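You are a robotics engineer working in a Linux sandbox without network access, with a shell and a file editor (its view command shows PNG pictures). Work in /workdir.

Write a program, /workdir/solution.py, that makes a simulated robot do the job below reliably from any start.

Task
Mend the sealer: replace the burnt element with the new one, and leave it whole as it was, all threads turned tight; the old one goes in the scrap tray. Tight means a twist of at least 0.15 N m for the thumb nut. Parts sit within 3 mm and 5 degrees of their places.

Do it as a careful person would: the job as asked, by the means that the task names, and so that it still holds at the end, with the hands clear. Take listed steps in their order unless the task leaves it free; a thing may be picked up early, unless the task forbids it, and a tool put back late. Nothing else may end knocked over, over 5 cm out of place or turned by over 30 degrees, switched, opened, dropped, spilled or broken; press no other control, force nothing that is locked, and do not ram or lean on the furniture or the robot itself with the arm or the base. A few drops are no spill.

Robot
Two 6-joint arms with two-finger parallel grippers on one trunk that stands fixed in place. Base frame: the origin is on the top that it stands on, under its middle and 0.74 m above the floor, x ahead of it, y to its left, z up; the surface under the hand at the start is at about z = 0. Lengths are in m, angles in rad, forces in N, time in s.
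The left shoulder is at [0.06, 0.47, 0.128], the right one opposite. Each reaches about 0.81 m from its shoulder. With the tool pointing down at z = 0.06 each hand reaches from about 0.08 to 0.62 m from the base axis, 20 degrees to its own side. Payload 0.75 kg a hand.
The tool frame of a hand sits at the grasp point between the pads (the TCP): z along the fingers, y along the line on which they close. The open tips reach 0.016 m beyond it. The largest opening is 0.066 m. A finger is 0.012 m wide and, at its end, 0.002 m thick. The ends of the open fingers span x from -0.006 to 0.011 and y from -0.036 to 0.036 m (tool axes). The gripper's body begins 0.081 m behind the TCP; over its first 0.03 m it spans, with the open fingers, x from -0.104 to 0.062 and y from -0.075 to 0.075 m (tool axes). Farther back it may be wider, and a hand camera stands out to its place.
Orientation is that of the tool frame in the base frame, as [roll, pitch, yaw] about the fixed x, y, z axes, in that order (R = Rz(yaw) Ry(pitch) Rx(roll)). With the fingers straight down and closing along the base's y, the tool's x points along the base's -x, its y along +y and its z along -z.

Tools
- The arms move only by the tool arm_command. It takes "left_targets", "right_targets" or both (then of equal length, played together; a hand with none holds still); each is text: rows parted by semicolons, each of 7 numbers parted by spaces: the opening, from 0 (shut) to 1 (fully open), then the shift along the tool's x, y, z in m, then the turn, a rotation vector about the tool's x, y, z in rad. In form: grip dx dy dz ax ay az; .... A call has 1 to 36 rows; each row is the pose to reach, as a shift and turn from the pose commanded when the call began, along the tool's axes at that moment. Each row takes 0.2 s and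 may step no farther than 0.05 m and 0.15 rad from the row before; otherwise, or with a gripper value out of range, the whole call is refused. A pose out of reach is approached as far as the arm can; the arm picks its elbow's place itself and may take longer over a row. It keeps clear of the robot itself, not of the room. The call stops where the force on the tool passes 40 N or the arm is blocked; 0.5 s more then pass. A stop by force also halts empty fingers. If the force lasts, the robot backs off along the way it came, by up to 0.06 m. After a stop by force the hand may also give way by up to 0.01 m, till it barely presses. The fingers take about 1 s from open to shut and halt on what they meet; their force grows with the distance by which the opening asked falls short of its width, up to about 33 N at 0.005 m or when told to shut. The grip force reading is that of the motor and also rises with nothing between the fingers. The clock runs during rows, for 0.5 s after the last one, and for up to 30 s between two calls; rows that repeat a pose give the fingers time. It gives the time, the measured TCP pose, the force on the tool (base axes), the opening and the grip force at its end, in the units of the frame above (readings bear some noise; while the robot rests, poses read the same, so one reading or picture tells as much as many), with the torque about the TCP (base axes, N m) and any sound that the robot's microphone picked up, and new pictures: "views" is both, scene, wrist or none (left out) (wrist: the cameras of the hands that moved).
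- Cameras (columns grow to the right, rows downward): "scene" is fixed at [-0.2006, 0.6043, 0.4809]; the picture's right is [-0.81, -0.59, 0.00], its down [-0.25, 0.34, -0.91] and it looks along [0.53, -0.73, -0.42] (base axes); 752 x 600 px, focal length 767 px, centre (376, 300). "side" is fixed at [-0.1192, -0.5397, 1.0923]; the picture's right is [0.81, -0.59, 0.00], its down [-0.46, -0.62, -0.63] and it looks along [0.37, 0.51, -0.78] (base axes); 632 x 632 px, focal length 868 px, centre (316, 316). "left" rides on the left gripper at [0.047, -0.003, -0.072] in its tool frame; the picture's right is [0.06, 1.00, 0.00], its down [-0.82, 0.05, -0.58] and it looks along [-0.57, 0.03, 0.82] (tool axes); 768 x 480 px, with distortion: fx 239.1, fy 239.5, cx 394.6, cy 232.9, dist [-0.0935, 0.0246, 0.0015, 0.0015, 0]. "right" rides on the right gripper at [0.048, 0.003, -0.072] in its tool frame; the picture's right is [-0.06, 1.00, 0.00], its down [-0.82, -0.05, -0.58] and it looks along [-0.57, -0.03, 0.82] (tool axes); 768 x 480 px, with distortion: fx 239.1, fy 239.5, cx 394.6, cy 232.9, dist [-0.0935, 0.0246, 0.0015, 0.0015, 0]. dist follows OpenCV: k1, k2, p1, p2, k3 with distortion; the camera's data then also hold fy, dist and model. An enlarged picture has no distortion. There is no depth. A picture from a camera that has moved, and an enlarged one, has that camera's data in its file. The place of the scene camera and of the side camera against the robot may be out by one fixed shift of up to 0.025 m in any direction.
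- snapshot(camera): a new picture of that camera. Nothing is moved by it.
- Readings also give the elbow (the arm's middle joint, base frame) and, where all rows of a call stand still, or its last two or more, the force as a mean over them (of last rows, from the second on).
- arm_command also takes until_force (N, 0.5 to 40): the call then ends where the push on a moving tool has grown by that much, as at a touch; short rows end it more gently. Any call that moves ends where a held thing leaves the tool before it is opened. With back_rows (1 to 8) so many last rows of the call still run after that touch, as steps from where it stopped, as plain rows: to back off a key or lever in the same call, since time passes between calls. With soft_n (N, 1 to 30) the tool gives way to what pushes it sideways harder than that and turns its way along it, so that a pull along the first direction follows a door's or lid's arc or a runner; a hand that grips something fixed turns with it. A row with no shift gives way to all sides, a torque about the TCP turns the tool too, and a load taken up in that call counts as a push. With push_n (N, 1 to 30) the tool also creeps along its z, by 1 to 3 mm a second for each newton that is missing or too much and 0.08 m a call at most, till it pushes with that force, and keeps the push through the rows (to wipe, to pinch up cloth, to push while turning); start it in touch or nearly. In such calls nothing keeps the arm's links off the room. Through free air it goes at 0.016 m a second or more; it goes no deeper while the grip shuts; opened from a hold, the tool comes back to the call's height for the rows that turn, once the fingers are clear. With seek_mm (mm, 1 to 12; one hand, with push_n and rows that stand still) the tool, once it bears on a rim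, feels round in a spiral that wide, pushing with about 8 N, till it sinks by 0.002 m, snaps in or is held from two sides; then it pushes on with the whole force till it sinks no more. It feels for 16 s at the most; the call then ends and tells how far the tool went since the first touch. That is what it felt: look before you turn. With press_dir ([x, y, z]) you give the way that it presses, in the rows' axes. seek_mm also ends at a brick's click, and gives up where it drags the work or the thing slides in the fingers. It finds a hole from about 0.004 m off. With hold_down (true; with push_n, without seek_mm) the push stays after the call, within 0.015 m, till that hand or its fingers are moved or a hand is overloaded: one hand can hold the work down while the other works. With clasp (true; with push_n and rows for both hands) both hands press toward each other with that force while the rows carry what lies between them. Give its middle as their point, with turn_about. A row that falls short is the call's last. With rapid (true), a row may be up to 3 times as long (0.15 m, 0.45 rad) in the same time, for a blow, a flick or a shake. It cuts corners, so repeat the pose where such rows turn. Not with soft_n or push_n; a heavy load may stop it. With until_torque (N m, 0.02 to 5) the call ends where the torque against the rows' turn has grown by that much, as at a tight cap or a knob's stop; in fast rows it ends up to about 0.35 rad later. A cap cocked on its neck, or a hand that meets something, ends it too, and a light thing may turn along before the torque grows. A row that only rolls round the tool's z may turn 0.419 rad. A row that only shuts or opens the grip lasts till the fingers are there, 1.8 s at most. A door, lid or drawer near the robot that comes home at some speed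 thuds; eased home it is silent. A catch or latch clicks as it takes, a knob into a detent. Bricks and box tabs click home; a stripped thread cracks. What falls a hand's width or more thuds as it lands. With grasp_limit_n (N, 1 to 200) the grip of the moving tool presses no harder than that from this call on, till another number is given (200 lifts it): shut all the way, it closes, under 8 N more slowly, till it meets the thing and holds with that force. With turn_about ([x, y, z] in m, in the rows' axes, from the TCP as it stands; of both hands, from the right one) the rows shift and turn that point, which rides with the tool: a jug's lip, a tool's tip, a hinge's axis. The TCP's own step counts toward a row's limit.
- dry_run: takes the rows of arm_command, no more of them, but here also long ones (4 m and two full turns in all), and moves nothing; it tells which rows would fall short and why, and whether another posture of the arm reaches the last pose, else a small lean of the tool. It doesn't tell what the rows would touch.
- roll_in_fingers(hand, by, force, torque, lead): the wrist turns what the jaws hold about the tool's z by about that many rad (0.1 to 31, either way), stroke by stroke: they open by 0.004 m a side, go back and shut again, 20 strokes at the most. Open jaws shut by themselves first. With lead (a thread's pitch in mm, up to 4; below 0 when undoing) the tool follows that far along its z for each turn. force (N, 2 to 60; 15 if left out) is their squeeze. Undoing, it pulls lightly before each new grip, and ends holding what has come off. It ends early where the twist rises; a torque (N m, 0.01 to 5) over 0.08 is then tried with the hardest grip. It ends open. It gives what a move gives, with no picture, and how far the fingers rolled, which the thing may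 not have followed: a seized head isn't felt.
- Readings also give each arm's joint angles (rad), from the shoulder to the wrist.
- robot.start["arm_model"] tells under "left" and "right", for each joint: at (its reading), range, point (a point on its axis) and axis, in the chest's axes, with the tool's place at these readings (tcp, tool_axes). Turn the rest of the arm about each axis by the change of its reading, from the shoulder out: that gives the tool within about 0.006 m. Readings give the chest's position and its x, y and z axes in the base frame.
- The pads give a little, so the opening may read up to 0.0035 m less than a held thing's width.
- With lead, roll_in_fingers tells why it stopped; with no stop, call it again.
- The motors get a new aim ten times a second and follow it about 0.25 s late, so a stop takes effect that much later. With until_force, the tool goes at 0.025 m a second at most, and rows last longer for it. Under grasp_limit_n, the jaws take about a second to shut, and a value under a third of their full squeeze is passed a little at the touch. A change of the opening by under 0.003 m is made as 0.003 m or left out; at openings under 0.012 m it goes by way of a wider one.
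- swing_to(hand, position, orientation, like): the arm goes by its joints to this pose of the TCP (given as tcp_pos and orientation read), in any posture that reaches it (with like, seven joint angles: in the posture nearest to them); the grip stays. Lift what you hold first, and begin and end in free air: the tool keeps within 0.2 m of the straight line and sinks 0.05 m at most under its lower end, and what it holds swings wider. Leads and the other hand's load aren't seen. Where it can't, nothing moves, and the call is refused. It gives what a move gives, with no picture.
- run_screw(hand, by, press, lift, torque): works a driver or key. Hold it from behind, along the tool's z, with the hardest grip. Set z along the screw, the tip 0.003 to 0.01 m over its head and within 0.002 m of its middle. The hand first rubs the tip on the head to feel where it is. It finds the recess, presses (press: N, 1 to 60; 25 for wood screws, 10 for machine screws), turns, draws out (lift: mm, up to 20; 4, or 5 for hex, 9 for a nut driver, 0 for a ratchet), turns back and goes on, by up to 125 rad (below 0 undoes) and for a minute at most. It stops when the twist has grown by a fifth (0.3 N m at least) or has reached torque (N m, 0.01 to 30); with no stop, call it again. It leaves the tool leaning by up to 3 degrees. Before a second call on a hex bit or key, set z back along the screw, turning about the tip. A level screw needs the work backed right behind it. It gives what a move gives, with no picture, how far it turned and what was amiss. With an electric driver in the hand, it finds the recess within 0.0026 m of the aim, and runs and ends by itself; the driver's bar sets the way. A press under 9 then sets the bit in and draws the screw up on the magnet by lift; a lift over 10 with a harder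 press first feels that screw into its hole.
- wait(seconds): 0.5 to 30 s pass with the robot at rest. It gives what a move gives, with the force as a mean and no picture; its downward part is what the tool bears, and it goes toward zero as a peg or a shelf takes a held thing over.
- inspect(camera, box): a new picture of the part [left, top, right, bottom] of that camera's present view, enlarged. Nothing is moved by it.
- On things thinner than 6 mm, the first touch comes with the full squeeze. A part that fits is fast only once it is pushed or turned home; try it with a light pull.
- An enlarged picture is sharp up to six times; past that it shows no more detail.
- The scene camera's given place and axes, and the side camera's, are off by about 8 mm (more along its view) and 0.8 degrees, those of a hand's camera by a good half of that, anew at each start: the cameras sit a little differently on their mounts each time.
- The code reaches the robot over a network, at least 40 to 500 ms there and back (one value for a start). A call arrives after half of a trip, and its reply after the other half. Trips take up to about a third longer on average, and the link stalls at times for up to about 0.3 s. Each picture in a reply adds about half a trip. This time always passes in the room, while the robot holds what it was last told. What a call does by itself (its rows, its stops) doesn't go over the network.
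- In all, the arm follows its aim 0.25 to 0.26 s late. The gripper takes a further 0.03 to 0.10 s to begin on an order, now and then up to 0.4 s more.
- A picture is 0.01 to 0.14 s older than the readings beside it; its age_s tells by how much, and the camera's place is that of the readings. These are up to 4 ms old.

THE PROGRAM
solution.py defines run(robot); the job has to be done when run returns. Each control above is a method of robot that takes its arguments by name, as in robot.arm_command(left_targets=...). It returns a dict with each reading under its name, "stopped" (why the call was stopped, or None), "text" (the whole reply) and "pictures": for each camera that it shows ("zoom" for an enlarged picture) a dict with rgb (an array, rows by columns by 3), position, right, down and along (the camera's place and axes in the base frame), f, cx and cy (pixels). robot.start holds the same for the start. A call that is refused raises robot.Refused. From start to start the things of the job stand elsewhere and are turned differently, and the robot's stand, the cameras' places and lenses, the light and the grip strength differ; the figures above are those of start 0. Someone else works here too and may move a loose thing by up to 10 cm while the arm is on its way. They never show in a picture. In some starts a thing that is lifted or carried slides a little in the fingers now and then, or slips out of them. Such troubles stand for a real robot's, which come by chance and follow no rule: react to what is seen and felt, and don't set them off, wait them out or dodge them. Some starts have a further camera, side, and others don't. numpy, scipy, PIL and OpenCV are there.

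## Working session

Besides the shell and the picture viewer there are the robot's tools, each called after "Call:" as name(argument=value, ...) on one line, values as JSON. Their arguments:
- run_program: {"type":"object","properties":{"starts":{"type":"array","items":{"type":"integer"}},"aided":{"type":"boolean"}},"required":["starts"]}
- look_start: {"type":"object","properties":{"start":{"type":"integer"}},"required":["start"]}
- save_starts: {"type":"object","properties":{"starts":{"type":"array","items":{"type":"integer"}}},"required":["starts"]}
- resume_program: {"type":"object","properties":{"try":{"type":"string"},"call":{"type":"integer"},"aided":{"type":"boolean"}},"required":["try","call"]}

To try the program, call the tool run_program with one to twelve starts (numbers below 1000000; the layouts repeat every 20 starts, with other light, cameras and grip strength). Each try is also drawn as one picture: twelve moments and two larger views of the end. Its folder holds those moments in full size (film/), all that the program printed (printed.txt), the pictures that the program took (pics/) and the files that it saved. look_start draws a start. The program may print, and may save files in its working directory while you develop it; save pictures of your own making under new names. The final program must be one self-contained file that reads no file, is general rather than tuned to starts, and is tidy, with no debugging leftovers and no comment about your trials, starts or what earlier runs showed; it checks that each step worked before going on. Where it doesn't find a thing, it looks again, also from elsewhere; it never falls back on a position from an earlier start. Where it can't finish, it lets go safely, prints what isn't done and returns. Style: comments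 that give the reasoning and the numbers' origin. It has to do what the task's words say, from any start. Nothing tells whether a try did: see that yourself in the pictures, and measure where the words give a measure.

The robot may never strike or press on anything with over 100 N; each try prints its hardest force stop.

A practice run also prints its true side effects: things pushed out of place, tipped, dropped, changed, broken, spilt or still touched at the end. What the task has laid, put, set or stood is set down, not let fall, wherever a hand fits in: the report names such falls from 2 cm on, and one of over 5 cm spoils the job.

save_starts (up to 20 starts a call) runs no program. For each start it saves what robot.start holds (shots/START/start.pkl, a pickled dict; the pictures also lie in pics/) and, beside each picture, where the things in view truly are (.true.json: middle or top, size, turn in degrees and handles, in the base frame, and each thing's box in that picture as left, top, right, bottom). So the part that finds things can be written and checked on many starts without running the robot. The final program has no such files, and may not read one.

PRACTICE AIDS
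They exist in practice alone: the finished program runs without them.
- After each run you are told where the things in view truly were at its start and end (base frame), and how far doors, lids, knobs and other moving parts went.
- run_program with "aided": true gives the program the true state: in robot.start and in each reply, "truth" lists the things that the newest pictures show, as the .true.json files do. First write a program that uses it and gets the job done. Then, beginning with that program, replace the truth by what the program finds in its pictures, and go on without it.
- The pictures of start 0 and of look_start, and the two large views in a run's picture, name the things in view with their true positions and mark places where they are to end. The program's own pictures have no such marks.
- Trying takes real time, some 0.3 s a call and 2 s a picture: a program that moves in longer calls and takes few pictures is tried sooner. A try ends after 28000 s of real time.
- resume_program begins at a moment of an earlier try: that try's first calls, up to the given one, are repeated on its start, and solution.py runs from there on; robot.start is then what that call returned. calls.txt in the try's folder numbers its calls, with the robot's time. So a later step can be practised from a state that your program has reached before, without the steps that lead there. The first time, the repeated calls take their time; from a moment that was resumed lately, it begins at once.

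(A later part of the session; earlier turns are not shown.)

```bash
cd /workdir; cat src/c_shapes.py
```

```text
# ---------------------------------------------------------------------------------------------
# The shapes, as measured in enlarged pictures. The sealer's frame lies on the table under the middle
# of the element: y runs along the element away from the hinge, the studs are toward -x. A loose
# part's frame lies in the middle of its top, with y along its length.
# ---------------------------------------------------------------------------------------------

BODY = box((-54, 42), (-193, 143), (4, 58))
POSTS = box((-26, 26), (-187, -159), (58, 112))
LEVER = box((-17, 17), (0, 300), (-20, 12))  # the sealer's arm with its pad, along y from the hinge
LEVER_OPEN = pose([0, -173 * MM, 98 * MM], rot(125 * DEG * X))
STUDS = np.array([[-34, -70, 0], [-34, 70, 0]]) * MM
STUD_TOP, PIN_TOP = 72 * MM, 71.3 * MM
ELEMENT = box((-7, 7), (-98, 98), (-9, 0))
ELEMENT_HOLES = np.array([[0, -88, 0], [0, 88, 0]]) * MM
CHANNEL = box((-12.4, 12.4), (-102, 102), (-19, 0))
FLANGE = box((-50, -12.4), (-102, 102), (-19, -16.5))
COVER_HOLES = STUDS + FLANGE[1, 2] * Z
NUT = box((-13, 13), (-13, 13), (-18, 0))
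KNOB, COLLAR = np.array([[12.8, -12, 0], [7, -18, -12]]) * MM  # the nut's two bodies: radius, foot and top
KNOB_MIDDLE = -6 * MM * Z
TRAY = box((-50, 50), (-125, 125), (-25, 0))
TRAY_WALLS = [box(x, y, (-25, 0)) for x, y in (((-50, -47), (-125, 125)), ((47, 50), (-125, 125)),
                                               ((-50, 50), (-125, -122)), ((-50, 50), (122, 125)))]
TRAY_FLOOR = 4 * MM

# In the tool's frame, for the finger on the +y side of shut jaws.
TIP = 16 * MM
TIP_CORNERS = np.array([[8.7, -0.3, 16], [-1.35, -0.3, 16], [8.7, 1.26, 16]]) * MM
FINGER_HULLS = [np.array(h) * MM for h in (
    [[8.7, 0, 16], [-1.4, 0, 16], [8.7, 1.6, 16], [15.6, 18, -20], [-28, 6.8, -60], [-28, 30, -60], [23, 30, -60]],
    [[16, 7, -27], [16, 30, -27], [22, 7, -60], [22, 50, -60], [20, 40, -39], [-28, 7, -60], [-28, 50, -60]])]
# The gripper's body and its camera, in the tool's frame.
GRIPPER = [box((-104, 62), (-75, 75), (-125, -81)), box((30, 62), (-12, 12), (-90, -62))]
# The arm's links are 104 mm wide at the elbow; 6 mm a side are added for the error of the readings.
# x runs from a link's joint to the next, y along the joint's axis.
UPPER_ARM = np.array([[x, y, z] for y in (-56, 56) for x, z in ((-25, -25), (-25, 25), (295, -25), (335, -25), (315, 85))]) * MM
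FOREARM = np.array([[x, side * y, z] for side in (-1, 1) for z in (-24, 24) for x, y in ((-24, 58), (70, 58), (200, 28))]) * MM


def finger_hulls(gap):
    return [(hull + gap / 2 * Y) * [1, side, 1] for hull in FINGER_HULLS for side in (-1, 1)]


def finger_edges(gap):
    edges = Edges()
    for side in (-1, 1):
        mirror = np.array([1, side, 1])
        front, back, outer = TIP_CORNERS + gap / 2 * Y
        for a, b, outward in ((front, back, [0, -1, 0.3]),
                              (outer, outer + np.array([4.87, 11.43, -25]) * MM, [0.3, 1, 0.3]),
                              (back, back + np.array([-8.88, 2.49, -25]) * MM, [-0.3, -1, 0])):
            edges.line(a * mirror, b * mirror, outward * mirror, dark, 0.7 * MM)
    return edges


def sealer_edges(eye):
    """The blue body, the steel rail under the element, and the studs."""
    edges = Edges()
    edges.name = 'body'  # DEV
    edges.outline(*BODY, 5 * MM, eye, blue, foot=False)
    edges.name = 'rail'  # DEV
    edges.rectangle((-5 * MM, -98 * MM), (5 * MM, 98 * MM), 64 * MM, warm, 6 * MM)
    for stud in STUDS:
        away = unit((stud - eye) * (X + Y))
        across = np.cross(Z, away)
        edges.name = 'stud'  # DEV
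        for side in (across, -across):
            edges.line(stud + 2.9 * MM * side + 60 * MM * Z, stud + 2.9 * MM * side + 69 * MM * Z, side, warm, 1.5 * MM)
        # The tip is chamfered: from above its shoulder is the outline, from a slant its flat end.
        steep = np.linalg.norm((stud - eye)[:2]) < 0.45 * (eye[2] - STUD_TOP)
        radius, height = (2.9 * MM, STUD_TOP - 2 * MM) if steep else (2 * MM, STUD_TOP)
        outward = np.array([rot(angle * Z) @ away for angle in np.linspace(-0.8, 0.8, 6)])
        edges.name = 'stip%d' % steep  # DEV
        edges.add(stud + radius * outward + height * Z, np.cross(Z, outward), outward, warm)
    return edges


def cover_edges(eye):
    """The orange strip on the channel, and the steel flange with its two holes."""
    edges = Edges()
    edges.name = 'cstr'  # DEV
    edges.outline(CHANNEL[0] * (X + Y) - 1.6 * MM * Z, CHANNEL[1], 0.5 * MM, eye, warm)
    low, high = FLANGE
    corners = np.array([[high[0], low[1]], low[:2], [low[0], high[1]], high[:2]])
    for a, b, outward in zip(corners, corners[1:], (-Y, -X, Y)):
        edges.name = 'cfl' + ''.join('-.+'[int(c) + 1] for c in outward)  # DEV
        edges.line([*a, high[2]], [*b, high[2]], outward, steel, 4 * MM)
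    edges.name = 'chole'  # DEV
    for hole in COVER_HOLES:
        edges.circle(hole, 4 * MM, dark)
    return edges.keep(~behind(edges.points, eye, CHANNEL[0] + MM, CHANNEL[1] - MM))


def element_edges(eye, quality):
    """A bar with a darker ribbon along its top and a hole near each end."""
    edges = Edges()
    edges.name = 'etop'  # DEV
    edges.outline(*ELEMENT, 0.1 * MM, eye, quality)
    edges.name = 'erib'  # DEV
    edges.rectangle((-1.5 * MM, -83 * MM), (1.5 * MM, 83 * MM), 0, dark, 6 * MM)
    edges.name = 'ehole'  # DEV
    for hole in ELEMENT_HOLES:
        edges.circle(hole, 2.7 * MM, dark)
    return edges


def new_element_edges(eye):
    return element_edges(eye, light)


def burnt_element_edges(eye):
    return element_edges(eye, warm)


def nut_outline(eye):
    """The nut from any side: the outline of knob and collar, both taken as round, and the bore at the near end."""
    edges = Edges()
    for (radius, foot, top), (other_radius, other_foot, other_top) in ((KNOB, COLLAR), (COLLAR, KNOB)):
        body, rim = Edges(), ring(int(radius / (0.2 * MM)))
        for height, end in ((foot, -1), (top, 1)):
            outer = rim[(rim @ eye > radius) != (end * (eye[2] - height) > 0)]
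            body.add(radius * outer + height * Z, np.cross(Z, outer), outer + end * Z, brass)
        if np.linalg.norm(eye[:2]) > 0.2 * abs(eye[2]):
            for turn in np.array([-1, 1]) * np.arccos(min(1, radius / np.linalg.norm(eye[:2]))):
                side = rot(turn * Z) @ unit(eye * (X + Y))
                body.line(radius * side + foot * Z, radius * side + top * Z, side, brass, 1.5 * MM)
        sights = body.points + np.linspace(-0.03, 0.03, 61)[:, None, None] * unit(body.points - eye)
        crossing = (np.linalg.norm(sights[..., :2], axis=-1) < other_radius) & \
                   (sights[..., 2] > other_foot - 0.5 * MM) & (sights[..., 2] < other_top + 0.5 * MM)
        edges.include(body.keep(~crossing.any(0)), np.eye(4))
    steepness = abs(unit(eye - KNOB_MIDDLE)[2])
    face, end = (0, 0) if eye[2] > 0 else (KNOB[1], COLLAR[1])
    if steepness > 0.55:
        near = ring(64)[ring(64) @ eye > KNOB[0]]
        edges.add(KNOB[0] * near + face * Z, np.cross(Z, near), near, warm)
    if steepness > 0.3:
        edges.circle((0, 0, end), 3.3 * MM, dark, 32)
    return edges


def nut_edges(eye):
    """The twelve-sided top of the knob and its bore: they tell an upright nut's place best, and how it is turned."""
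    edges = Edges()
    corners = NUT[1, 0] * ring(12)
    for a, b in zip(corners, np.roll(corners, -1, 0)):
        edges.name = 'top%d' % ((eye - a) @ (a + b) > 0)  # DEV
        edges.line(a, b, unit(a + b), warm, 1.1 * MM)
    edges.name = 'bore'  # DEV
    edges.circle((0, 0, 0), 3.3 * MM, dark, 24)
    return edges


def tray_edges(eye):
    edges = Edges()
    edges.name = 'tray'  # DEV
    edges.outline(*TRAY, 3 * MM, eye, dark, 6 * MM, foot=False)
    return edges
```

```bash
cd /workdir; cat src/d_hand.py
```

```text
# ---------------------------------------------------------------------------------------------
# An arm: its kinematics, what its readings are worth, and how to bring it somewhere exactly
# ---------------------------------------------------------------------------------------------

JOINTS = [0, 1, 3, 4, 5, 6]  # of the seven listed, the third does not move
SHOULDER, ELBOW, ROLL = 1, 2, 5
FULL_GAP = 66 * MM


class Chain:
    """An arm's kinematics in the base frame, from robot.start['arm_model']."""

    def __init__(self, start, side):
        model, chest = start['arm_model'][side], np.array(start['chest position'])
        self.zero = np.array(model['at'])[JOINTS]
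        self.points = np.array(model['point'])[JOINTS] + chest
        self.axes = unit(np.array(model['axis'])[JOINTS])
        self.range = np.array(model['range'])[JOINTS]
        self.tool = pose(np.array(model['tcp']) + chest, squared_up(model['tool_axes']))

    def solve(self, q):
        """The tool's pose, and a point and the direction of each joint's axis."""
        t, points, axes = np.eye(4), [], []
        for point, axis, turn in zip(self.points, self.axes, rot(self.axes * (q - self.zero)[:, None])):
            points.append(apply(t, point))
            axes.append(t[:3, :3] @ axis)
            t = t @ pose(point - turn @ point, turn)
        return t @ self.tool, np.array(points), np.array(axes)

    def forward(self, q):
        return self.solve(q)[0]

    def jacobian(self, q, about=(0, 0, 0)):
        tool, points, axes = self.solve(q)
        return np.r_[np.cross(axes, apply(tool, about) - points).T, axes.T]

    def inverse(self, goal, q):
        """The joint angles near q that give the pose, or None."""
        for _ in range(40):
            error = twist(self.forward(q), goal)
            if abs(error).max() < 1e-6:
                return q
            jacobian = self.jacobian(q)
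            step = np.linalg.solve(jacobian.T @ jacobian + 1e-6 * np.eye(6), jacobian.T @ error)
            q = q + step * min(1, 0.4 / abs(step).max())
        return None

    def weight(self, q):
        """About what torque (N m) the arm's weight puts on each joint: 8 N at each link's middle."""
        tool, points, axes = self.solve(q)
        links = {1: points[1] + points[2], 2: points[2] + points[4], 4: points[4] + tool[:3, 3]}
        return np.array([sum(axes[j] @ np.cross(ends / 2 - points[j], -8 * Z)
                             for k, ends in links.items() if k >= j) for j in range(6)])


class Hand:
    """One arm with its gripper and camera. Poses given to it and by it are true poses in the sealer's frame.

    The readings are off by up to a centimetre and some degrees. A Kalman filter learns why from every
    sight of the sealer; its state is the joints' offsets (6), their sag under weight (6), the error in the
    sealer's place (6), and the error in the camera's seat about the fingertips (6)."""

    # A joint comes to rest off its command by its sag, less its friction on the side from which it came, give or
    # take the scatter (rad, and rad for each N m of weight; all measured in free moves).
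    SAG = np.array([0, 3.2, 2.4, 0, 0, 0]) * 1e-3
    FRICTION = np.array([2.5, 8, 9, 2, 4, 3.5]) * 1e-3
    LOADED_FRICTION = np.array([0, 1.6, 0, 0, 0, 0]) * 1e-3
    SCATTER = np.array([2.4, 3.5, 6, 3.3, 4.3, 3.3]) * 1e-3
    # The shortest step that breaks a joint loose for sure.
    RUN_UP = np.array([7, 5, 6, 12, 12, 12]) * 1e-3

    def __init__(self, robot, side):
        self.robot, self.side = robot, side
        self.facing = 90 * DEG if side == 'right' else -90 * DEG  # the yaw with the camera toward its shoulder
        self.chain = Chain(robot.start, side)
        self.take(robot.start)
        self.commanded, self.anchored, self.opening = self.read, False, 1.0
        self.mount = inv(self.read) @ View(robot.start['pictures'][side]).camera
        self.from_base = np.eye(4)
        self.bias = np.zeros(6)  # what this arm's joints rest off by beyond that
        self.idle_twists = []  # what the wrist's own friction reads as, rolling clockwise
        self.state = np.zeros(24)
        self.doubt = np.diag(np.r_[[0.035] * 6, 0, 0.004, 0.006, 0.01, 0.01, 0,
                                   0.02, 0.02, 0.002, 0.004, 0.004, 0.03, [0.0003] * 3, [0.01] * 3] ** 2)
        self.seen_at = self.q

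    # -- what the arm knows of itself --

    def take(self, reply):
        self.reply = reply
        self.read = pose(reply[self.side + '_tcp_pos'],
                         Rotation.from_euler('xyz', reply[self.side + '_orientation']).as_matrix())
        self.angles = list(reply[self.side + '_joint angles'])
        coarse = np.array(self.angles)[JOINTS]
        fine = self.chain.inverse(self.read, coarse)
        self.q = coarse if fine is None else fine
        self.gap = reply[self.side + '_finger_gap']
        self.force = np.array(reply[self.side + '_wrist_force'])
        self.twist = -self.read[:3, 2] @ reply[self.side + '_ft_torque']

    def tool_at(self, q, state=None):
        state = self.state if state is None else state
        bent = q + state[:6] + state[6:12] * self.chain.weight(q)
        return small(state[12:18]) @ self.from_base @ self.chain.forward(bent)

    def seat(self, state=None):
        state = self.state if state is None else state
        return pose(TIP * Z) @ small(state[18:]) @ pose(-TIP * Z) @ self.mount

    @property
    def tool(self):
        return self.tool_at(self.q)

    @property
    def place(self):
        return self.tool[:3, 3]

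    def joints_for(self, goal):
        """The joint readings at which the tool truly has this pose, or None if it is out of reach."""
        wanted = inv(small(self.state[12:18]) @ self.from_base) @ goal
        # Start from the usual posture, turned toward the goal, so that the elbow stays up.
        seed = self.chain.zero.copy()
        tool, points, axes = self.chain.solve(seed)
        old, new = tool[:3, 3] - points[0], wanted[:3, 3] - points[0]
        seed[0] += axes[0, 2] * (np.arctan2(new[1], new[0]) - np.arctan2(old[1], old[0]))
        seed[ROLL] += axes[ROLL] @ twist(self.chain.forward(seed), wanted)[3:]
        bent = self.chain.inverse(wanted, seed)
        if bent is None:
            return None
        q = bent - self.state[:6]
        q = q - self.state[6:12] * self.chain.weight(q - self.state[6:12] * self.chain.weight(q))
        q[ROLL] = (q[ROLL] + np.pi) % (2 * np.pi) - np.pi
        return q if (q > self.chain.range[:, 0]).all() and (q < self.chain.range[:, 1]).all() else None

    def must_reach(self, goal):
        q = self.joints_for(goal)
        if q is None:
            raise Setback(f'the {self.side} hand cannot reach where it has to go')
        return q

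    def ease(self, goal):
        """How far the elbow is still bent at a pose (rad); 0 if it is out of reach."""
        q = self.joints_for(goal)
        return 0 if q is None else q[ELBOW]

    def within_reach(self, goal):
        """The pose, drawn toward the shoulder as far as it takes to keep the elbow bent."""
        for _ in range(15):
            if self.ease(goal) > 0.45:
                break
            goal = pose(5 * MM * unit((apply(self.from_base, self.chain.points[0]) - goal[:3, 3]) * (X + Y))) @ goal
        return goal

    def solids(self, q, gap):
        """The corners of the convex parts of the arm, the gripper and its fingers at these joint angles."""
        _, points, axes = self.chain.solve(q)
        tool, to_sealer = self.tool_at(q), self.tool_at(q) @ inv(self.chain.forward(q))
        solids = [apply(tool, corners_of(part)) for part in GRIPPER] + [apply(tool, hull) for hull in finger_hulls(gap)]
        for link, joint, following in ((UPPER_ARM, 1, 2), (FOREARM, 2, 4)):
            along = unit(points[following] - points[joint])
            solids.append(apply(to_sealer @ pose(points[joint], np.c_[along, axes[joint], np.cross(along, axes[joint])]), link))
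        return solids

    # -- looking --

    def view(self, around=None, width=200):
        """A picture from the hand's camera: the whole, or `width` pixels of it round a point, enlarged."""
        if around is None:
            reply = self.reply if self.side in self.reply.get('pictures', {}) else self.robot.snapshot(camera=self.side)
            picture = reply['pictures'][self.side]
            self.reply = {}
        else:
            whole = View(self.robot.start['pictures'][self.side])
            whole.camera = self.tool @ self.seat()
            half = np.array([width, width * whole.height / whole.width]) / 2
            middle = np.clip(whole.pixels(np.array(around)), half, np.array([whole.width, whole.height]) - half)
            box = [int(v) for v in np.r_[middle - half, middle + half]]
            picture = self.robot.inspect(camera=self.side, box=box)['pictures']['zoom']
        view = View(picture)
        view.close, view.camera = True, self.tool @ self.seat()
        blocked = np.zeros(view.blocked.shape, np.uint8)
        for hull in finger_hulls(self.gap):
            corners = view.project(apply(inv(self.seat()), hull))
            cv2.fillConvexPoly(blocked, cv2.convexHull(corners.astype(np.int32)), 1)
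        rim = int(view.focal[0] / 239 * 2 + 1) * 2 + 1
        view.blocked = cv2.dilate(blocked, np.ones((rim, rim), np.uint8)) > 0
        # What the filter's state leaves out grows with the way that the arm has come since its last look.
        drift = 0.0007 + 0.004 * min(1, np.linalg.norm(self.q - self.seen_at))
        self.doubt[:6, :6] += np.diag(np.array([0.5, 0.5, 0.7, 1, 1, 1]) * drift) ** 2
        self.seen_at = self.q
        view.picture = picture  # DEV
        return view

    def find_fingers(self):
        """Find where the camera sits against the fingertips: it differs by millimetres at each start."""
        view = self.view(apply(self.tool, [0, 0, 0.005]), 280)
        view.blocked[:] = False
        fit = Fit([view], lambda eye: finger_edges(self.gap), self.tool, spread_of(6 * MM, 0.005), 22)
        note('fingers', self.side, ps(inv(self.tool) @ fit.pose), '%.2f' % fit.share)  # DEV
        if fit.share > 0.85:
            self.mount = inv(fit.pose) @ view.camera
        return fit.share > 0.85

    def camera(self, state):
        return self.tool_at(self.q, state) @ self.seat(state)

    def slope(self, placed):
        """How a thing at this pose would seem to shift and turn for an error in each part of the state."""
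        seen = inv(placed) @ self.camera(self.state)
        return np.stack([six(seen @ inv(self.camera(self.state + 1e-5 * e)) @ placed) / 1e-5 for e in np.eye(24)], 1)

    def doubt_about(self, placed):
        slope = self.slope(placed)
        return slope @ self.doubt @ slope.T

    def learn(self, view, fit):
        """Learn where the hand truly is from a fit in the view just taken, whose spread included the hand's doubt.
        Gives the fitted pose as the corrected hand sees it."""
        gain = self.doubt @ self.slope(fit.expected).T @ np.linalg.inv(fit.prior)
        self.state = self.state + gain @ six(inv(fit.expected) @ fit.pose)
        self.doubt = self.doubt - gain @ (fit.prior - fit.spread) @ gain.T
        seen, view.camera = inv(view.camera) @ fit.pose, self.camera(self.state)
        return view.camera @ seen

    def rebase(self, sealer):
        """Take note that the sealer has been found at this pose, and not where it was thought to be."""
        self.from_base = inv(sealer) @ small(self.state[12:18]) @ self.from_base
        self.state[12:18] = 0
        self.jolted(8 * MM)

    def jolted(self, shift=1.5 * MM):
        """The sealer is light: any touch may have moved it by about so much."""
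        self.doubt[12:18, 12:18] += spread_of([shift, shift, 0], [0, 0, shift / 0.15])

    # -- moving --

    def anchor(self):
        """Rows count from the commanded pose, which no reading tells: at the start and after a stop it lies
        millimetres off the arm's. A swing to the pose that is read, in free air, makes it known."""
        if not self.anchored:
            self.commanded = self.read
            self.take(self.robot.swing_to(
                hand=self.side, position=self.read[:3, 3].tolist(), like=self.angles,
                orientation=Rotation.from_matrix(self.read[:3, :3]).as_euler('xyz').tolist()))
            note('anchor', ps(inv(self.commanded) @ self.read), self.reply['text'][:200].replace('\n', '|'))  # DEV
            self.anchored = True

    def send(self, poses, opening=None):
        """Play commanded poses (as the robot reads them): a row each, or more where a step is too long."""
        self.opening = self.opening if opening is None else min(1.0, opening / FULL_GAP)
        steps = []
        for a, b in zip([self.commanded] + poses, poses):
            step = six(inv(a) @ b)
            only_rolls = abs(step[[0, 1, 3, 4]]).max() < 1e-4
            count = 1 + int(max(np.linalg.norm(step[:3]) / 0.045, np.linalg.norm(step[3:]) / (0.4 if only_rolls else 0.14)))
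            steps += [a @ small(step * (k + 1) / count) for k in range(count)]
        while steps:
            rows, steps = [np.round(six(inv(self.commanded) @ p), 6) for p in steps[:36]], steps[36:]
            text = '; '.join(' '.join(f'{v:.6f}' for v in (self.opening, *row)) for row in rows)
            reply = self.robot.arm_command(**{self.side + '_targets': text})
            self.take(reply)
            self.commanded = self.commanded @ small(rows[-1])
            if reply['stopped']:
                note('STOP', reply['stopped'])  # DEV
                self.commanded, self.anchored = self.read, False
                raise Setback(f'the {self.side} hand was {reply["stopped"]}')

    def command(self, q, way):
        """The pose to command for joint angles. Each joint's command runs ahead by its friction on the side to which
        it is going (`way` 1 or -1); with 0 it is commanded to the middle of its friction, and stays stuck."""
        weight = self.chain.weight(q)
        self.last = q - self.SAG * weight - self.bias + way * (self.FRICTION + self.LOADED_FRICTION * abs(weight))  # DEV
        return self.chain.forward(q - self.SAG * weight - self.bias + way * (self.FRICTION + self.LOADED_FRICTION * abs(weight)))

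    def follow(self, route, opening=None):
        """Pass through joint angles."""
        way, poses = np.zeros(6), []
        for a, b in zip([self.q] + route, route):
            way = np.clip(way + (b - a) / 0.004, -1, 1)
            poses.append(self.command(b, way))
        self.send(poses + poses[-1:], opening)
        watch(self, route)  # DEV
        MOVES.append((self.side, route[-1], way, self.last, self.q, len(route), route[-1] - route[max(0, len(route) - 3)], True))  # DEV

    def move(self, *goals, step=25 * MM, opening=None):
        """Go in straight lines through true poses; the wrist turns as the joints do."""
        route = [self.q]
        for goal in goals:
            a, b = route[-1], self.must_reach(goal)
            first, last = self.chain.forward(a)[:3, 3], self.chain.forward(b)[:3, 3]
            turn = max(np.linalg.norm((self.chain.jacobian(q) @ (b - a))[3:]) for q in (a, b))
            count = 1 + int(max(np.linalg.norm(last - first) / step, turn / 0.12))
            for u in np.arange(1, count + 1) / count:
                near = a + (b - a) * u
                q = self.chain.inverse(pose(first + (last - first) * u, self.chain.forward(near)[:3, :3]), near)
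                route.append(near if q is None else q)
            route.append(b)  # a row of rest, or the trailing arm would cut the corner
        self.follow(route[1:-1], opening)

    def sunk(self, q, depth):
        """The joint angles after the tool has sunk. At the sealer's height the shoulder alone swings it nearly
        straight down, while the other joints stay stuck and so keep its aim. Lower down it takes all of them."""
        jacobian = self.chain.jacobian(q)
        swing = jacobian[:3, SHOULDER]
        if np.linalg.norm(swing[:2]) < 0.2 * abs(swing[2]) or q[ELBOW] < 0.8:
            return q - np.eye(6)[SHOULDER] * depth / swing[2]
        return q - np.linalg.solve(jacobian, np.eye(6)[2]) * depth

    def over(self, goal, height):
        """The joint angles from which the tool sinks by this height to a pose."""
        return self.sunk(self.must_reach(goal), -height)

    def sink(self, depth, step=2 * MM):
        count = 1 + int(abs(depth) / step)
        self.follow([self.sunk(self.q, depth * (k + 1) / count) for k in range(count)])

    def grip(self, gap):
        """Set the fingers to a gap while the joints rest in the middle of their friction."""
        self.follow([self.q], gap)

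    def settle(self, wanted, tolerance, about=(0, 0, 0), tries=12):
        """Bring the joints to angles, within a tolerance for the shift and turn of the point `about`.

        A joint sticks until its command is several milliradians off and then jumps, so it cannot take a small step.
        The joints that help most back off and come in again, while the others stay stuck where they are."""
        for attempt in range(tries + 1):
            q = self.q
            slope = np.kron(np.eye(2), self.from_base[:3, :3]) @ self.chain.jacobian(q, about) / np.array(tolerance)[:, None]
            error = slope @ (wanted - q)
            if np.linalg.norm(error) < 1 + 0.07 * attempt or attempt == tries:
                return
            options = []
            for moving in itertools.product((False, True), repeat=6):
                if any(moving):
                    moving, change = np.array(moving), np.zeros(6)
                    change[moving] = np.linalg.lstsq(slope[:, moving], error, rcond=None)[0]
                    cost = np.sum((error - slope @ change) ** 2) + np.sum((slope * self.SCATTER * moving) ** 2)
                    options.append((cost, moving, change))
            _, moving, change = min(options, key=lambda option: option[0])
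            # A short step is made by going past the mark and coming back; the shoulder does so from above.
            short = abs(change) < self.RUN_UP
            way = np.where((change < 0) ^ short, -1, 1)
            way[SHOULDER] = 1 if short[SHOULDER] else way[SHOULDER]
            way, mark = way * moving, q + change
            away = self.command(np.where(short, mark - way * self.RUN_UP, q), np.where(short, -way, way))
            there = self.command(mark, way)
            last = self.last  # DEV
            self.send([away, away, self.command(mark - way * 0.003, way), there, there])
            self.bias += 0.12 * np.clip(self.q - mark, -0.008, 0.008)
            SETTLES.append((self.side, q, change, way, short, last, self.q, self.bias.copy()))  # DEV
            detail('  settle %.1f' % np.linalg.norm(error), mm(change), 'miss', mm(self.q - q - change), '-> %.1f' % np.linalg.norm(slope @ (wanted - self.q)))  # DEV

    def roll(self, angle, bearing=0.0, advance=0.0, step=0.35):
        """Turn the wrist alone to a joint angle. With bearing 1 the shoulder is about to slide down, with -1 up;
        the command advances along the fingers during the turn."""
        first, turn = self.command(self.q, bearing * np.eye(6)[SHOULDER]), angle - self.q[ROLL]
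        count = 1 + int(abs(turn) / step)
        before = self.place  # DEV
        self.send([first @ flat(advance * u * Z, turn * u) for u in np.r_[np.arange(count + 1) / count, 1]])
        if abs(turn) > 1: detail('  roll %.1f gap %.1f' % (turn, self.gap * 1e3), mm(self.place - before), self.force)  # DEV
        if self.opening > 0 and turn > 1:
            self.idle_twists.append(self.twist)
```

```bash
cd /workdir; sed -n 1,400p src/e_job.py
```

```text
# ---------------------------------------------------------------------------------------------
# The things
# ---------------------------------------------------------------------------------------------

LEANS = -35 * DEG, 45 * DEG  # at which the gripper's housing, and its camera, still clear the table by 2 cm

# How far a part may be from where it was last seen: lying flat on a known level, lying anyhow, and on its thread.
FLAT = spread_of([5 * MM, 5 * MM, 0.7 * MM], np.array([0.3, 0.3, 5]) * DEG)
ASKEW = spread_of(5 * MM, 7 * DEG)
ON_THREAD = spread_of([0.2 * MM, 0.2 * MM, 8 * MM], np.array([0.5, 0.5, 12]) * DEG)


class Part:
    """A thing that lies somewhere in the sealer's frame, or rides in a hand."""

    swing, blur = 90 * DEG, 2.5 * MM  # through what turn, and how finely, it is searched for
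    end, lean = 1, 0.0  # how it is to be taken
    toppled = False  # whether it was not upright when it was last taken

    def __init__(self, name, edges, boxes, placed, levels=(), seen=True):
        """`levels` are the heights that its top may have when it lies flat."""
        self.name, self.edges, self.boxes, self.levels = name, edges, boxes, levels
        self.hand, self.held, self.first_held, self.lying = None, None, None, placed
        self.level = placed[2, 3]  # the height of its top where what it lies on fixes that; None if it lies askew
        self.seen, self.seated = seen, False

    @property
    def pose(self):
        return self.lying if self.hand is None else self.hand.tool @ self.held

    @pose.setter
    def pose(self, placed):
        if self.hand is None:
            self.lying = placed
        else:
            self.held = inv(self.hand.tool) @ placed

    @property
    def place(self):
        return self.pose[:3, 3]

    def lowest(self, placed):
        return min(apply(placed, corners_of(low_and_high))[:, 2].min() for low_and_high in self.boxes)

    def shape(self, placed):
        """The edges to know it by, when it has about this pose."""
        return self.edges

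    def expected(self):
        """Where it should be, and the spread of that."""
        if self.hand:
            return self.hand.tool @ self.first_held, self.loose
        return (self.pose, ASKEW) if self.level is None else (levelled(self.pose, self.level), FLAT)

    def guesses(self, placed):
        """Where a fit should begin. Long edges say nothing of a slide along them, or a rocking in the fingers."""
        pivot = pose(-self.end * self.offset * Y)
        rocked = [pivot @ pose(axes=rot(angle * DEG * X)) @ inv(pivot) for angle in (-3.5, 3.5) if self.hand]
        return [placed @ change for change in [pose(slide * MM * Y) for slide in (0, -4, 4, -9, 9)] + rocked]

    def upright_at(self, placed):
        """The level pose nearest to one."""
        return levelled(placed, placed[2, 3])

    def sightings(self, view, around, radius, swing, hidden):
        """Level poses near one at which a picture shows something like it."""
        edges = self.edges(apply(inv(around), view.camera[:3, 3]))
        return search(view, edges, around, radius, swing, self.blur, hidden)

    def falls(self, placed):
        """How it may lie after a fall, if it was sighted at this level pose."""
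        return [placed]

    def grasp_options(self):
        """Each way to take it: its end, the tool's lean, and how awkward that is."""
        return [(1, 0.0, 0)]

    def hold(self):
        """The tool's pose on the part. The fingers close across it, off its middle and toward one `end`,
        so that the camera looks down the hole there."""
        return downward([0, -self.end * self.offset, TIP - self.bite], self.end * 90 * DEG)

    def grasp(self, hand):
        """The tool's pose for taking it. A leaning tool rolls the part square to its pads as they shut."""
        middle = pose(self.boxes[0][0, 2] / 2 * Z)
        return self.pose @ middle @ pose(axes=rot(-self.lean * Y)) @ inv(middle) @ self.hold()

    def gripped(self):
        return self.hand is not None and self.hand.opening == 0 and abs(self.hand.gap - self.width) < 4 * MM

    def taken_by(self, hand):
        self.held = self.first_held = inv(self.hold())
        self.hand, self.seated = hand, False

    def left_at(self, level, seated=False):
        self.lying, self.hand, self.level, self.seated = self.pose, None, level, seated
        self.end, self.lean = type(self).end, 0.0

    def tool_for(self, placed):
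        """The tool's pose that brings the held part to a pose."""
        return placed @ inv(self.held)

    def error(self):
        """How far its holes are from their places at the worst, sideways and upward."""
        apart = apply(self.pose, self.holes) - apply(self.seat, self.holes)
        return np.linalg.norm(apart[:, :2], axis=1).max(), apart[:, 2].max()

    def in_place(self):
        sideways, upward = self.error()
        return sideways < 3 * MM and upward < 2.5 * MM and tilt_of(self.pose) < 5 * DEG


# Of each kind of part: `bite` is how far the fingertips reach below its top; that is as far as there is room, since
# things may slide in the fingers. It meets its pins or studs at `entry` above its seat, and then goes down by `drop`.
# `tolerance` is for its shift and turn on the way there, and is less than half of the play. `loose` is how far it may
# sit from its usual place in the fingers.

class Tray(Part):
    blur, offset = 5 * MM, 0.0

    def in_place(self):
        return False


class Element(Part):
    width, opening, bite, offset = 14 * MM, 30 * MM, 7.5 * MM, 40 * MM
    seat, holes = flat([0, 0, 73 * MM]), ELEMENT_HOLES
    entry = drop = PIN_TOP - 64 * MM
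    aside = flat([24 * MM, 0, 67 * MM])
    loose = spread_of([0.7 * MM, 5 * MM, 3 * MM], np.array([4, 0.7, 0.8]) * DEG)
    tolerance = [0.7 * MM, 0.7 * MM, 2 * MM, 1.2 * DEG, 2 * DEG, 0.45 * DEG]

    def grasp_options(self):
        """Stretched over the sealer, the right elbow comes down by the lever. The other end of the element,
        or a lean of the tool toward the robot, keeps it clear."""
        return [(end, lean * DEG, abs(lean) / 5) for end in (1, -1) for lean in range(-5, 21, 5)]


class Cover(Part):
    swing = 180 * DEG
    width, opening, bite, offset = 25 * MM, 40 * MM, 13 * MM, 20 * MM
    seat, holes = flat([0, 0, 77 * MM]), COVER_HOLES
    entry = drop = STUD_TOP - 58 * MM
    aside = flat([-0.11, 0, 19 * MM])
    loose = spread_of([0.7 * MM, 5 * MM, 3 * MM], np.array([4, 2, 0.8]) * DEG)
    tolerance = [0.8 * MM, 0.8 * MM, 2 * MM, 1.2 * DEG, 1.5 * DEG, 0.6 * DEG]


class Nut(Part):
    swing, blur, width, end = 0.0, 5 * MM, 25 * MM, 0
    holes = np.zeros((1, 3))
    entry, drop = STUD_TOP - 61 * MM, 4.5 * MM  # the thread begins 4.5 mm below the stud's tip
    tolerance = [0.55 * MM, 0.55 * MM, 2 * MM, 1.5 * DEG, 1.5 * DEG, 20 * DEG]

    def __init__(self, name, stud, aside):
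        self.seat, self.aside = flat(stud + 79 * MM * Z), flat([*aside, 18 * MM])
        super().__init__(name, nut_edges, [NUT * [0.95, 0.95, 1]], self.seat, np.array([18, 79, 88]) * MM)

    def at_stud(self):
        return np.linalg.norm(self.place - self.seat[:3, 3]) < 15 * MM

    @property
    def opening(self):
        """At its stud, a finger opened any wider would not pass between it and the cover's channel."""
        return 31 * MM if self.at_stud() else 42 * MM

    @property
    def bite(self):
        """At its stud, the fingers thicken into the channel if their tips go lower than 71 mm."""
        return np.clip(self.place[2] - 71 * MM, 8 * MM, 13 * MM) if self.at_stud() else 13 * MM

    @property
    def loose(self):
        return ASKEW if self.toppled else spread_of([3 * MM, 0.7 * MM, 4 * MM], np.array([1.5, 1.5, 8]) * DEG)

    def lowest(self, placed):
        rims = [radius * ring(24) + height * Z for radius, *heights in (KNOB, COLLAR) for height in heights]
        return apply(placed, np.concatenate(rims))[:, 2].min()

    def shape(self, placed):
        toppled = self.toppled if self.hand else tilt_of(placed) > 12 * DEG
        return nut_outline if toppled else nut_edges

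    def expected(self):
        if self.seated:
            return flat([*self.seat[:2, 3], self.place[2]], yaw_of(self.pose)), ON_THREAD
        return super().expected()

    def guesses(self, placed):
        turns = (0, 10, -10) if self.shape(placed) is nut_edges else (0,)
        return [placed @ flat([0, 0, 0], turn * DEG) for turn in turns]

    def upright_at(self, placed):
        return flat(apply(placed, KNOB_MIDDLE) - KNOB_MIDDLE)

    def sightings(self, view, around, radius, swing, hidden):
        """However it lies, it shows as a brass spot round the middle of its knob."""
        spot = Edges()
        spot.circle((0, 0, 0), 12 * MM, brass, 24)
        places = search(view, spot, flat(apply(around, KNOB_MIDDLE)), radius, 0, self.blur, hidden)
        return [placed @ pose(-KNOB_MIDDLE) for placed in places[:2]]

    def falls(self, placed):
        """On the rims of collar and knob, on its side, against something, or upside down."""
        turns = [tilt * DEG * axis for tilt, count in ((47, 12), (90, 12), (135, 8), (180, 1)) for axis in ring(count)]
        return [placed @ pose(KNOB_MIDDLE, rot(turn)) @ pose(-KNOB_MIDDLE) for turn in turns]

    def grasp_options(self):
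        """`end` counts twelfths of a turn. A toppled nut is best taken so that the tool can lean far to right it."""
        tilt = tilt_of(self.pose)
        ends = {0: 0, 6: 4} if 12 * DEG < tilt < 165 * DEG else {end: abs(end) / 2 for end in range(-5, 7)}
        leans = {LEANS[0]: 0, 0.0: 8} if tilt > 65 * DEG else {0.0: 0}
        return [(end, lean, ends[end] + leans[lean]) for end in ends for lean in leans
                if lean == 0 or end == 0 or tilt > 165 * DEG]

    def hold(self):
        """On two of its flats."""
        return downward([0, 0, TIP - self.bite], 15 * DEG)

    def grasp(self, hand):
        tilt, yaw = tilt_of(self.pose), hand.facing + self.end * 30 * DEG
        if tilt < 12 * DEG:
            return downward(self.place + (TIP - self.bite) * Z, yaw + wrapped(yaw_of(self.pose) + 15 * DEG, 30 * DEG))
        if tilt < 165 * DEG:
            yaw = np.arctan2(self.pose[1, 2], self.pose[0, 2]) + self.end * 30 * DEG
        # The knob's middle comes between the pads, 7 mm from their tips if these stay 3 mm above the ground.
        tool = downward(apply(self.pose, KNOB_MIDDLE), yaw, self.lean) @ pose([-2 * MM, 0, 7 * MM - TIP])
        return raised(tool, max(0, self.lowest(self.pose) + 3 * MM - apply(tool, TIP_CORNERS)[:, 2].min()))

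    def taken_by(self, hand):
        self.toppled, held = tilt_of(self.pose) > 12 * DEG, inv(hand.tool) @ self.pose
        super().taken_by(hand)
        if self.toppled:
            self.held = self.first_held = held

    def tool_for(self, placed):
        """An upright nut may be turned any way; the hand keeps its camera toward its shoulder."""
        turn = 0 if self.toppled else self.hand.facing + np.pi - yaw_of(placed @ inv(self.held))
        return placed @ flat([0, 0, 0], turn) @ inv(self.held)

    def in_place(self):
        """It is on its stud, whether on the thread or not."""
        sideways, upward = self.error()
        return sideways < 3 * MM and upward < 9 * MM and tilt_of(self.pose) < 12 * DEG


# ---------------------------------------------------------------------------------------------
# The job
# ---------------------------------------------------------------------------------------------

ROUGHLY = [1.2 * MM, 1.2 * MM, 2.2 * MM, 2 * DEG, 2 * DEG, 2 * DEG]  # tolerance of a grasp
TRAVEL = 135 * MM  # height of the grasp point at which fingers and load clear the nuts by 2 cm
STROKE = 2.75      # the wrist rolls from -3.05 to 3.05 rad; the rest is kept for finding the nut's flats
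TIGHT = 0.25       # N m: the 0.15 asked for, and three times the scatter of the reading


class Job:
    def __init__(self, robot):
        self.robot = robot
        self.left, self.right, self.working = Hand(robot, 'left'), Hand(robot, 'right'), None
        self.sealer = Part('sealer', sealer_edges, [BODY], np.eye(4))
        self.hinge = [Part('posts', None, [POSTS], np.eye(4)), Part('lever', None, [LEVER], LEVER_OPEN)]
        self.cover = Cover('cover', cover_edges, [CHANNEL, FLANGE], Cover.seat, np.array([19, 77]) * MM)
        self.nuts = [Nut('thumb nut at the hinge', STUDS[0], (-0.118, -0.14)),
                     Nut('thumb nut at the front', STUDS[1], (-0.168, -0.14))]
        self.burnt = Element('burnt element', burnt_element_edges, [ELEMENT], Element.seat, np.array([13, 70]) * MM)
        # Until they have been seen, these two poses only say on which side of the sealer the search begins.
        self.fresh = Element('new element', new_element_edges, [ELEMENT], flat([0.13, 0, 0]), np.array([25, 9, 70]) * MM, False)
        self.tray = Tray('scrap tray', tray_edges, TRAY_WALLS, flat([0, 0.24, 0], 90 * DEG), [25 * MM], False)
        self.loose = [self.cover, self.burnt, self.fresh, self.tray, *self.nuts]
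        self.things = [self.sealer, *self.hinge, *self.loose]
        for part in (self.cover, self.burnt, *self.nuts):
            part.seated = True

    # -- seeing --

    def hidden(self, points, eye, itself=None):
        """Which points other things hide from the eye."""
        hidden = np.zeros(len(points), bool)
        for part in self.things:
            if part is not itself and part.seen:
                to_part = inv(part.pose)
                for low, high in part.boxes:
                    hidden |= behind(apply(to_part, points), apply(to_part, eye), low - MM * (X + Y), high + MM * (X + Y))
        return hidden

    def in_sight(self, part, placed):
        """The part's shape, at about this pose, less the edges that are hidden."""
        def shape(eye):
            edges = part.shape(placed)(eye)
            return edges.keep(~self.hidden(apply(placed, edges.points), apply(placed, eye), part))
        return shape

    def landmarks(self, eye):
        """What a hand steers by: the sealer, and the cover while that sits on it."""
        edges = self.in_sight(self.sealer, np.eye(4))(eye)
        if self.cover.seated:
            placed = self.cover.pose
            edges.include(self.in_sight(self.cover, placed)(apply(inv(placed), eye)), placed)
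        return edges

    def look(self, hand, shape=None):
        """Take a picture and steer by the sealer in it. The view is `steady` if the sealer was found there."""
        def fit_sealer():
            spread = hand.doubt_about(np.eye(4))
            reach = np.clip(3 * np.sqrt(np.trace(spread[:3, :3])) * 239 / view.camera[2, 3], 6, 30)
            return Fit([view], shape or self.landmarks, np.eye(4), spread, reach)

        view = hand.view()
        fit, doubt = fit_sealer(), hand.doubt.copy()
        if fit.share < 0.85 and fit.visible > 50:
            hand.jolted(8 * MM)  # perhaps the sealer has been moved
            other = fit_sealer()
            if other.share > 0.85 and other.count > 1.15 * fit.count:
                note('  SEALER MOVED %.2f %d' % (fit.share, fit.count))  # DEV
                fit = other
            else:
                hand.doubt = doubt
        view.steady = fit.share > 0.6 and fit.count > 25
        old = hand.place  # DEV
        shown('look', view, hand, fit)  # DEV
        if view.steady:
            hand.learn(view, fit)
        note('look', len(LOG) - 1, hand.side[0], '%.2f %d' % (fit.share, fit.count), 'moved', mm(hand.place - old), tl(hand.tool), 'gap %.1f' % (hand.gap * 1e3), sealer_truth(self.robot))  # DEV
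        return view

    def fit_part(self, hand, part, view, expected, spread, reach=8):
        """The best fit of a part that should be near a pose; a held one is sought where it was last."""
        placed = part.pose if part.hand else expected
        if not part.hand:
            spread = spread + hand.doubt_about(expected)
        fit = best_of(Fit([view], self.in_sight(part, placed), expected, spread, reach, guess) for guess in part.guesses(placed))
        for twin in self.loose:
            if type(twin) is type(part) and twin is not part and twin.seen and np.linalg.norm(twin.place - fit.pose[:3, 3]) < 12 * MM:
                fit.share = fit.merit = 0
        return fit

    def seek(self, hand, part, view, around, radius, swing, reach):
        """The best fit of a loose part within a radius of a level pose. It is taken to lie flat on that level,
        unless that fits poorly and a fall explains the picture better. The fit's `level` is None then."""
        places = part.sightings(view, around, radius, swing, lambda points: self.hidden(points, view.camera[:3, 3], part))
        fit = best_of(self.fit_part(hand, part, view, placed, FLAT, reach) for placed in places)
        fit.level = around[2, 3]
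        if fit.share < 0.85:
            higher = best_of(self.fit_part(hand, part, view, placed, FLAT + spread_of(8 * MM * Z, 0), reach) for placed in places)
            other = higher if higher.share > 0.85 else best_of(
                self.fit_part(hand, part, view, fall, ASKEW, reach) for placed in places for fall in part.falls(placed))
            note('    flat %.2f %d higher %.2f %d other %.2f %d' % (fit.share, fit.count, higher.share, higher.count, other.share, other.count))  # DEV
            if other.merit > 1.15 * fit.merit:
                fit, other.level = other, None
        return fit

    def measure(self, hand, part, view):
        """See exactly where a part is that is about where it should be."""
        expected, spread = part.expected()
        fit = self.fit_part(hand, part, view, expected, spread)
        fit.level = part.level
        if fit.share < 0.8:
            if part.hand or part.seated:
                other = self.fit_part(hand, part, view, expected, spread, 20)
                other.level = part.level
            else:
                other = self.seek(hand, part, view, part.upright_at(expected), 25 * MM, part.swing / 6, 8)
            fit = best_of([fit, other])
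        good = fit.share > (0.55 if fit.level is None else 0.62) and fit.count > 25
        shown(part.name, view, None, fit)  # DEV
        old = part.pose  # DEV
        if good:
            part.pose, part.level, part.seen = fit.pose if part.hand else hand.learn(view, fit), fit.level, True
        note('  measure' if good else '  MISS', part.name, '%.2f %d' % (fit.share, fit.count), ps(part.pose if good else fit.pose), 'ASKEW' * (fit.level is None), 'moved', mm(fit.pose[:3, 3] - old[:3, 3]), 'held ' + ps(inv(part.first_held) @ part.held) if part.hand else '', truth_of(self.robot, part))  # DEV
        return good

    def check(self, hand, *parts):
        """Look, and see that the parts are about where they were. A held part that the lamp's glare hides
        is taken to sit as before, as long as the fingers stand at its width."""
        view = self.look(hand)
        for part in parts:
            if not (view.steady if part is self.sealer else self.measure(hand, part, view) or part.gripped()):
                part.seen = part is self.sealer
                raise Setback(f'the {part.name} is not where it was')

    def find_sealer(self, views, expected, radius):
        """The sealer's level pose in the frame of the views' cameras, or None."""
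        top = Edges()
        top.rectangle(*BODY, 0, blue)
        fits = [Fit([view], self.landmarks, raised(placed, -50 * MM), spread_of([0.02, 0.02, 0.01], [0.015, 0.015, 0.1]), 16)
                for view in views
                for placed in search(view, top, raised(expected, 50 * MM), radius, 40 * DEG, 7 * MM)]
        best = best_of(fits)
        note('sealer', '%.2f %d' % (best.share, best.count), ps(best.pose))  # DEV
        return levelled(best.pose, 0) if best.share > 0.65 and best.count > 90 else None

    def vantages(self, hand):
        """Places to look from that keep clear of the sealer's lever, each with the spot that it sees best."""
        y = -0.04 if hand is self.right else 0.1
        places = [((-0.01, y), downward([-0.02, y, 0.185])),
                  ((-0.13, y), downward([-0.125, y, 0.175])),
                  ((-0.15, y - 0.06), downward([-0.16, y - 0.06, 0.15], hand.facing)),
                  ((0.14, y), downward([0.03, y, 0.15], 0, 30 * DEG)),
```

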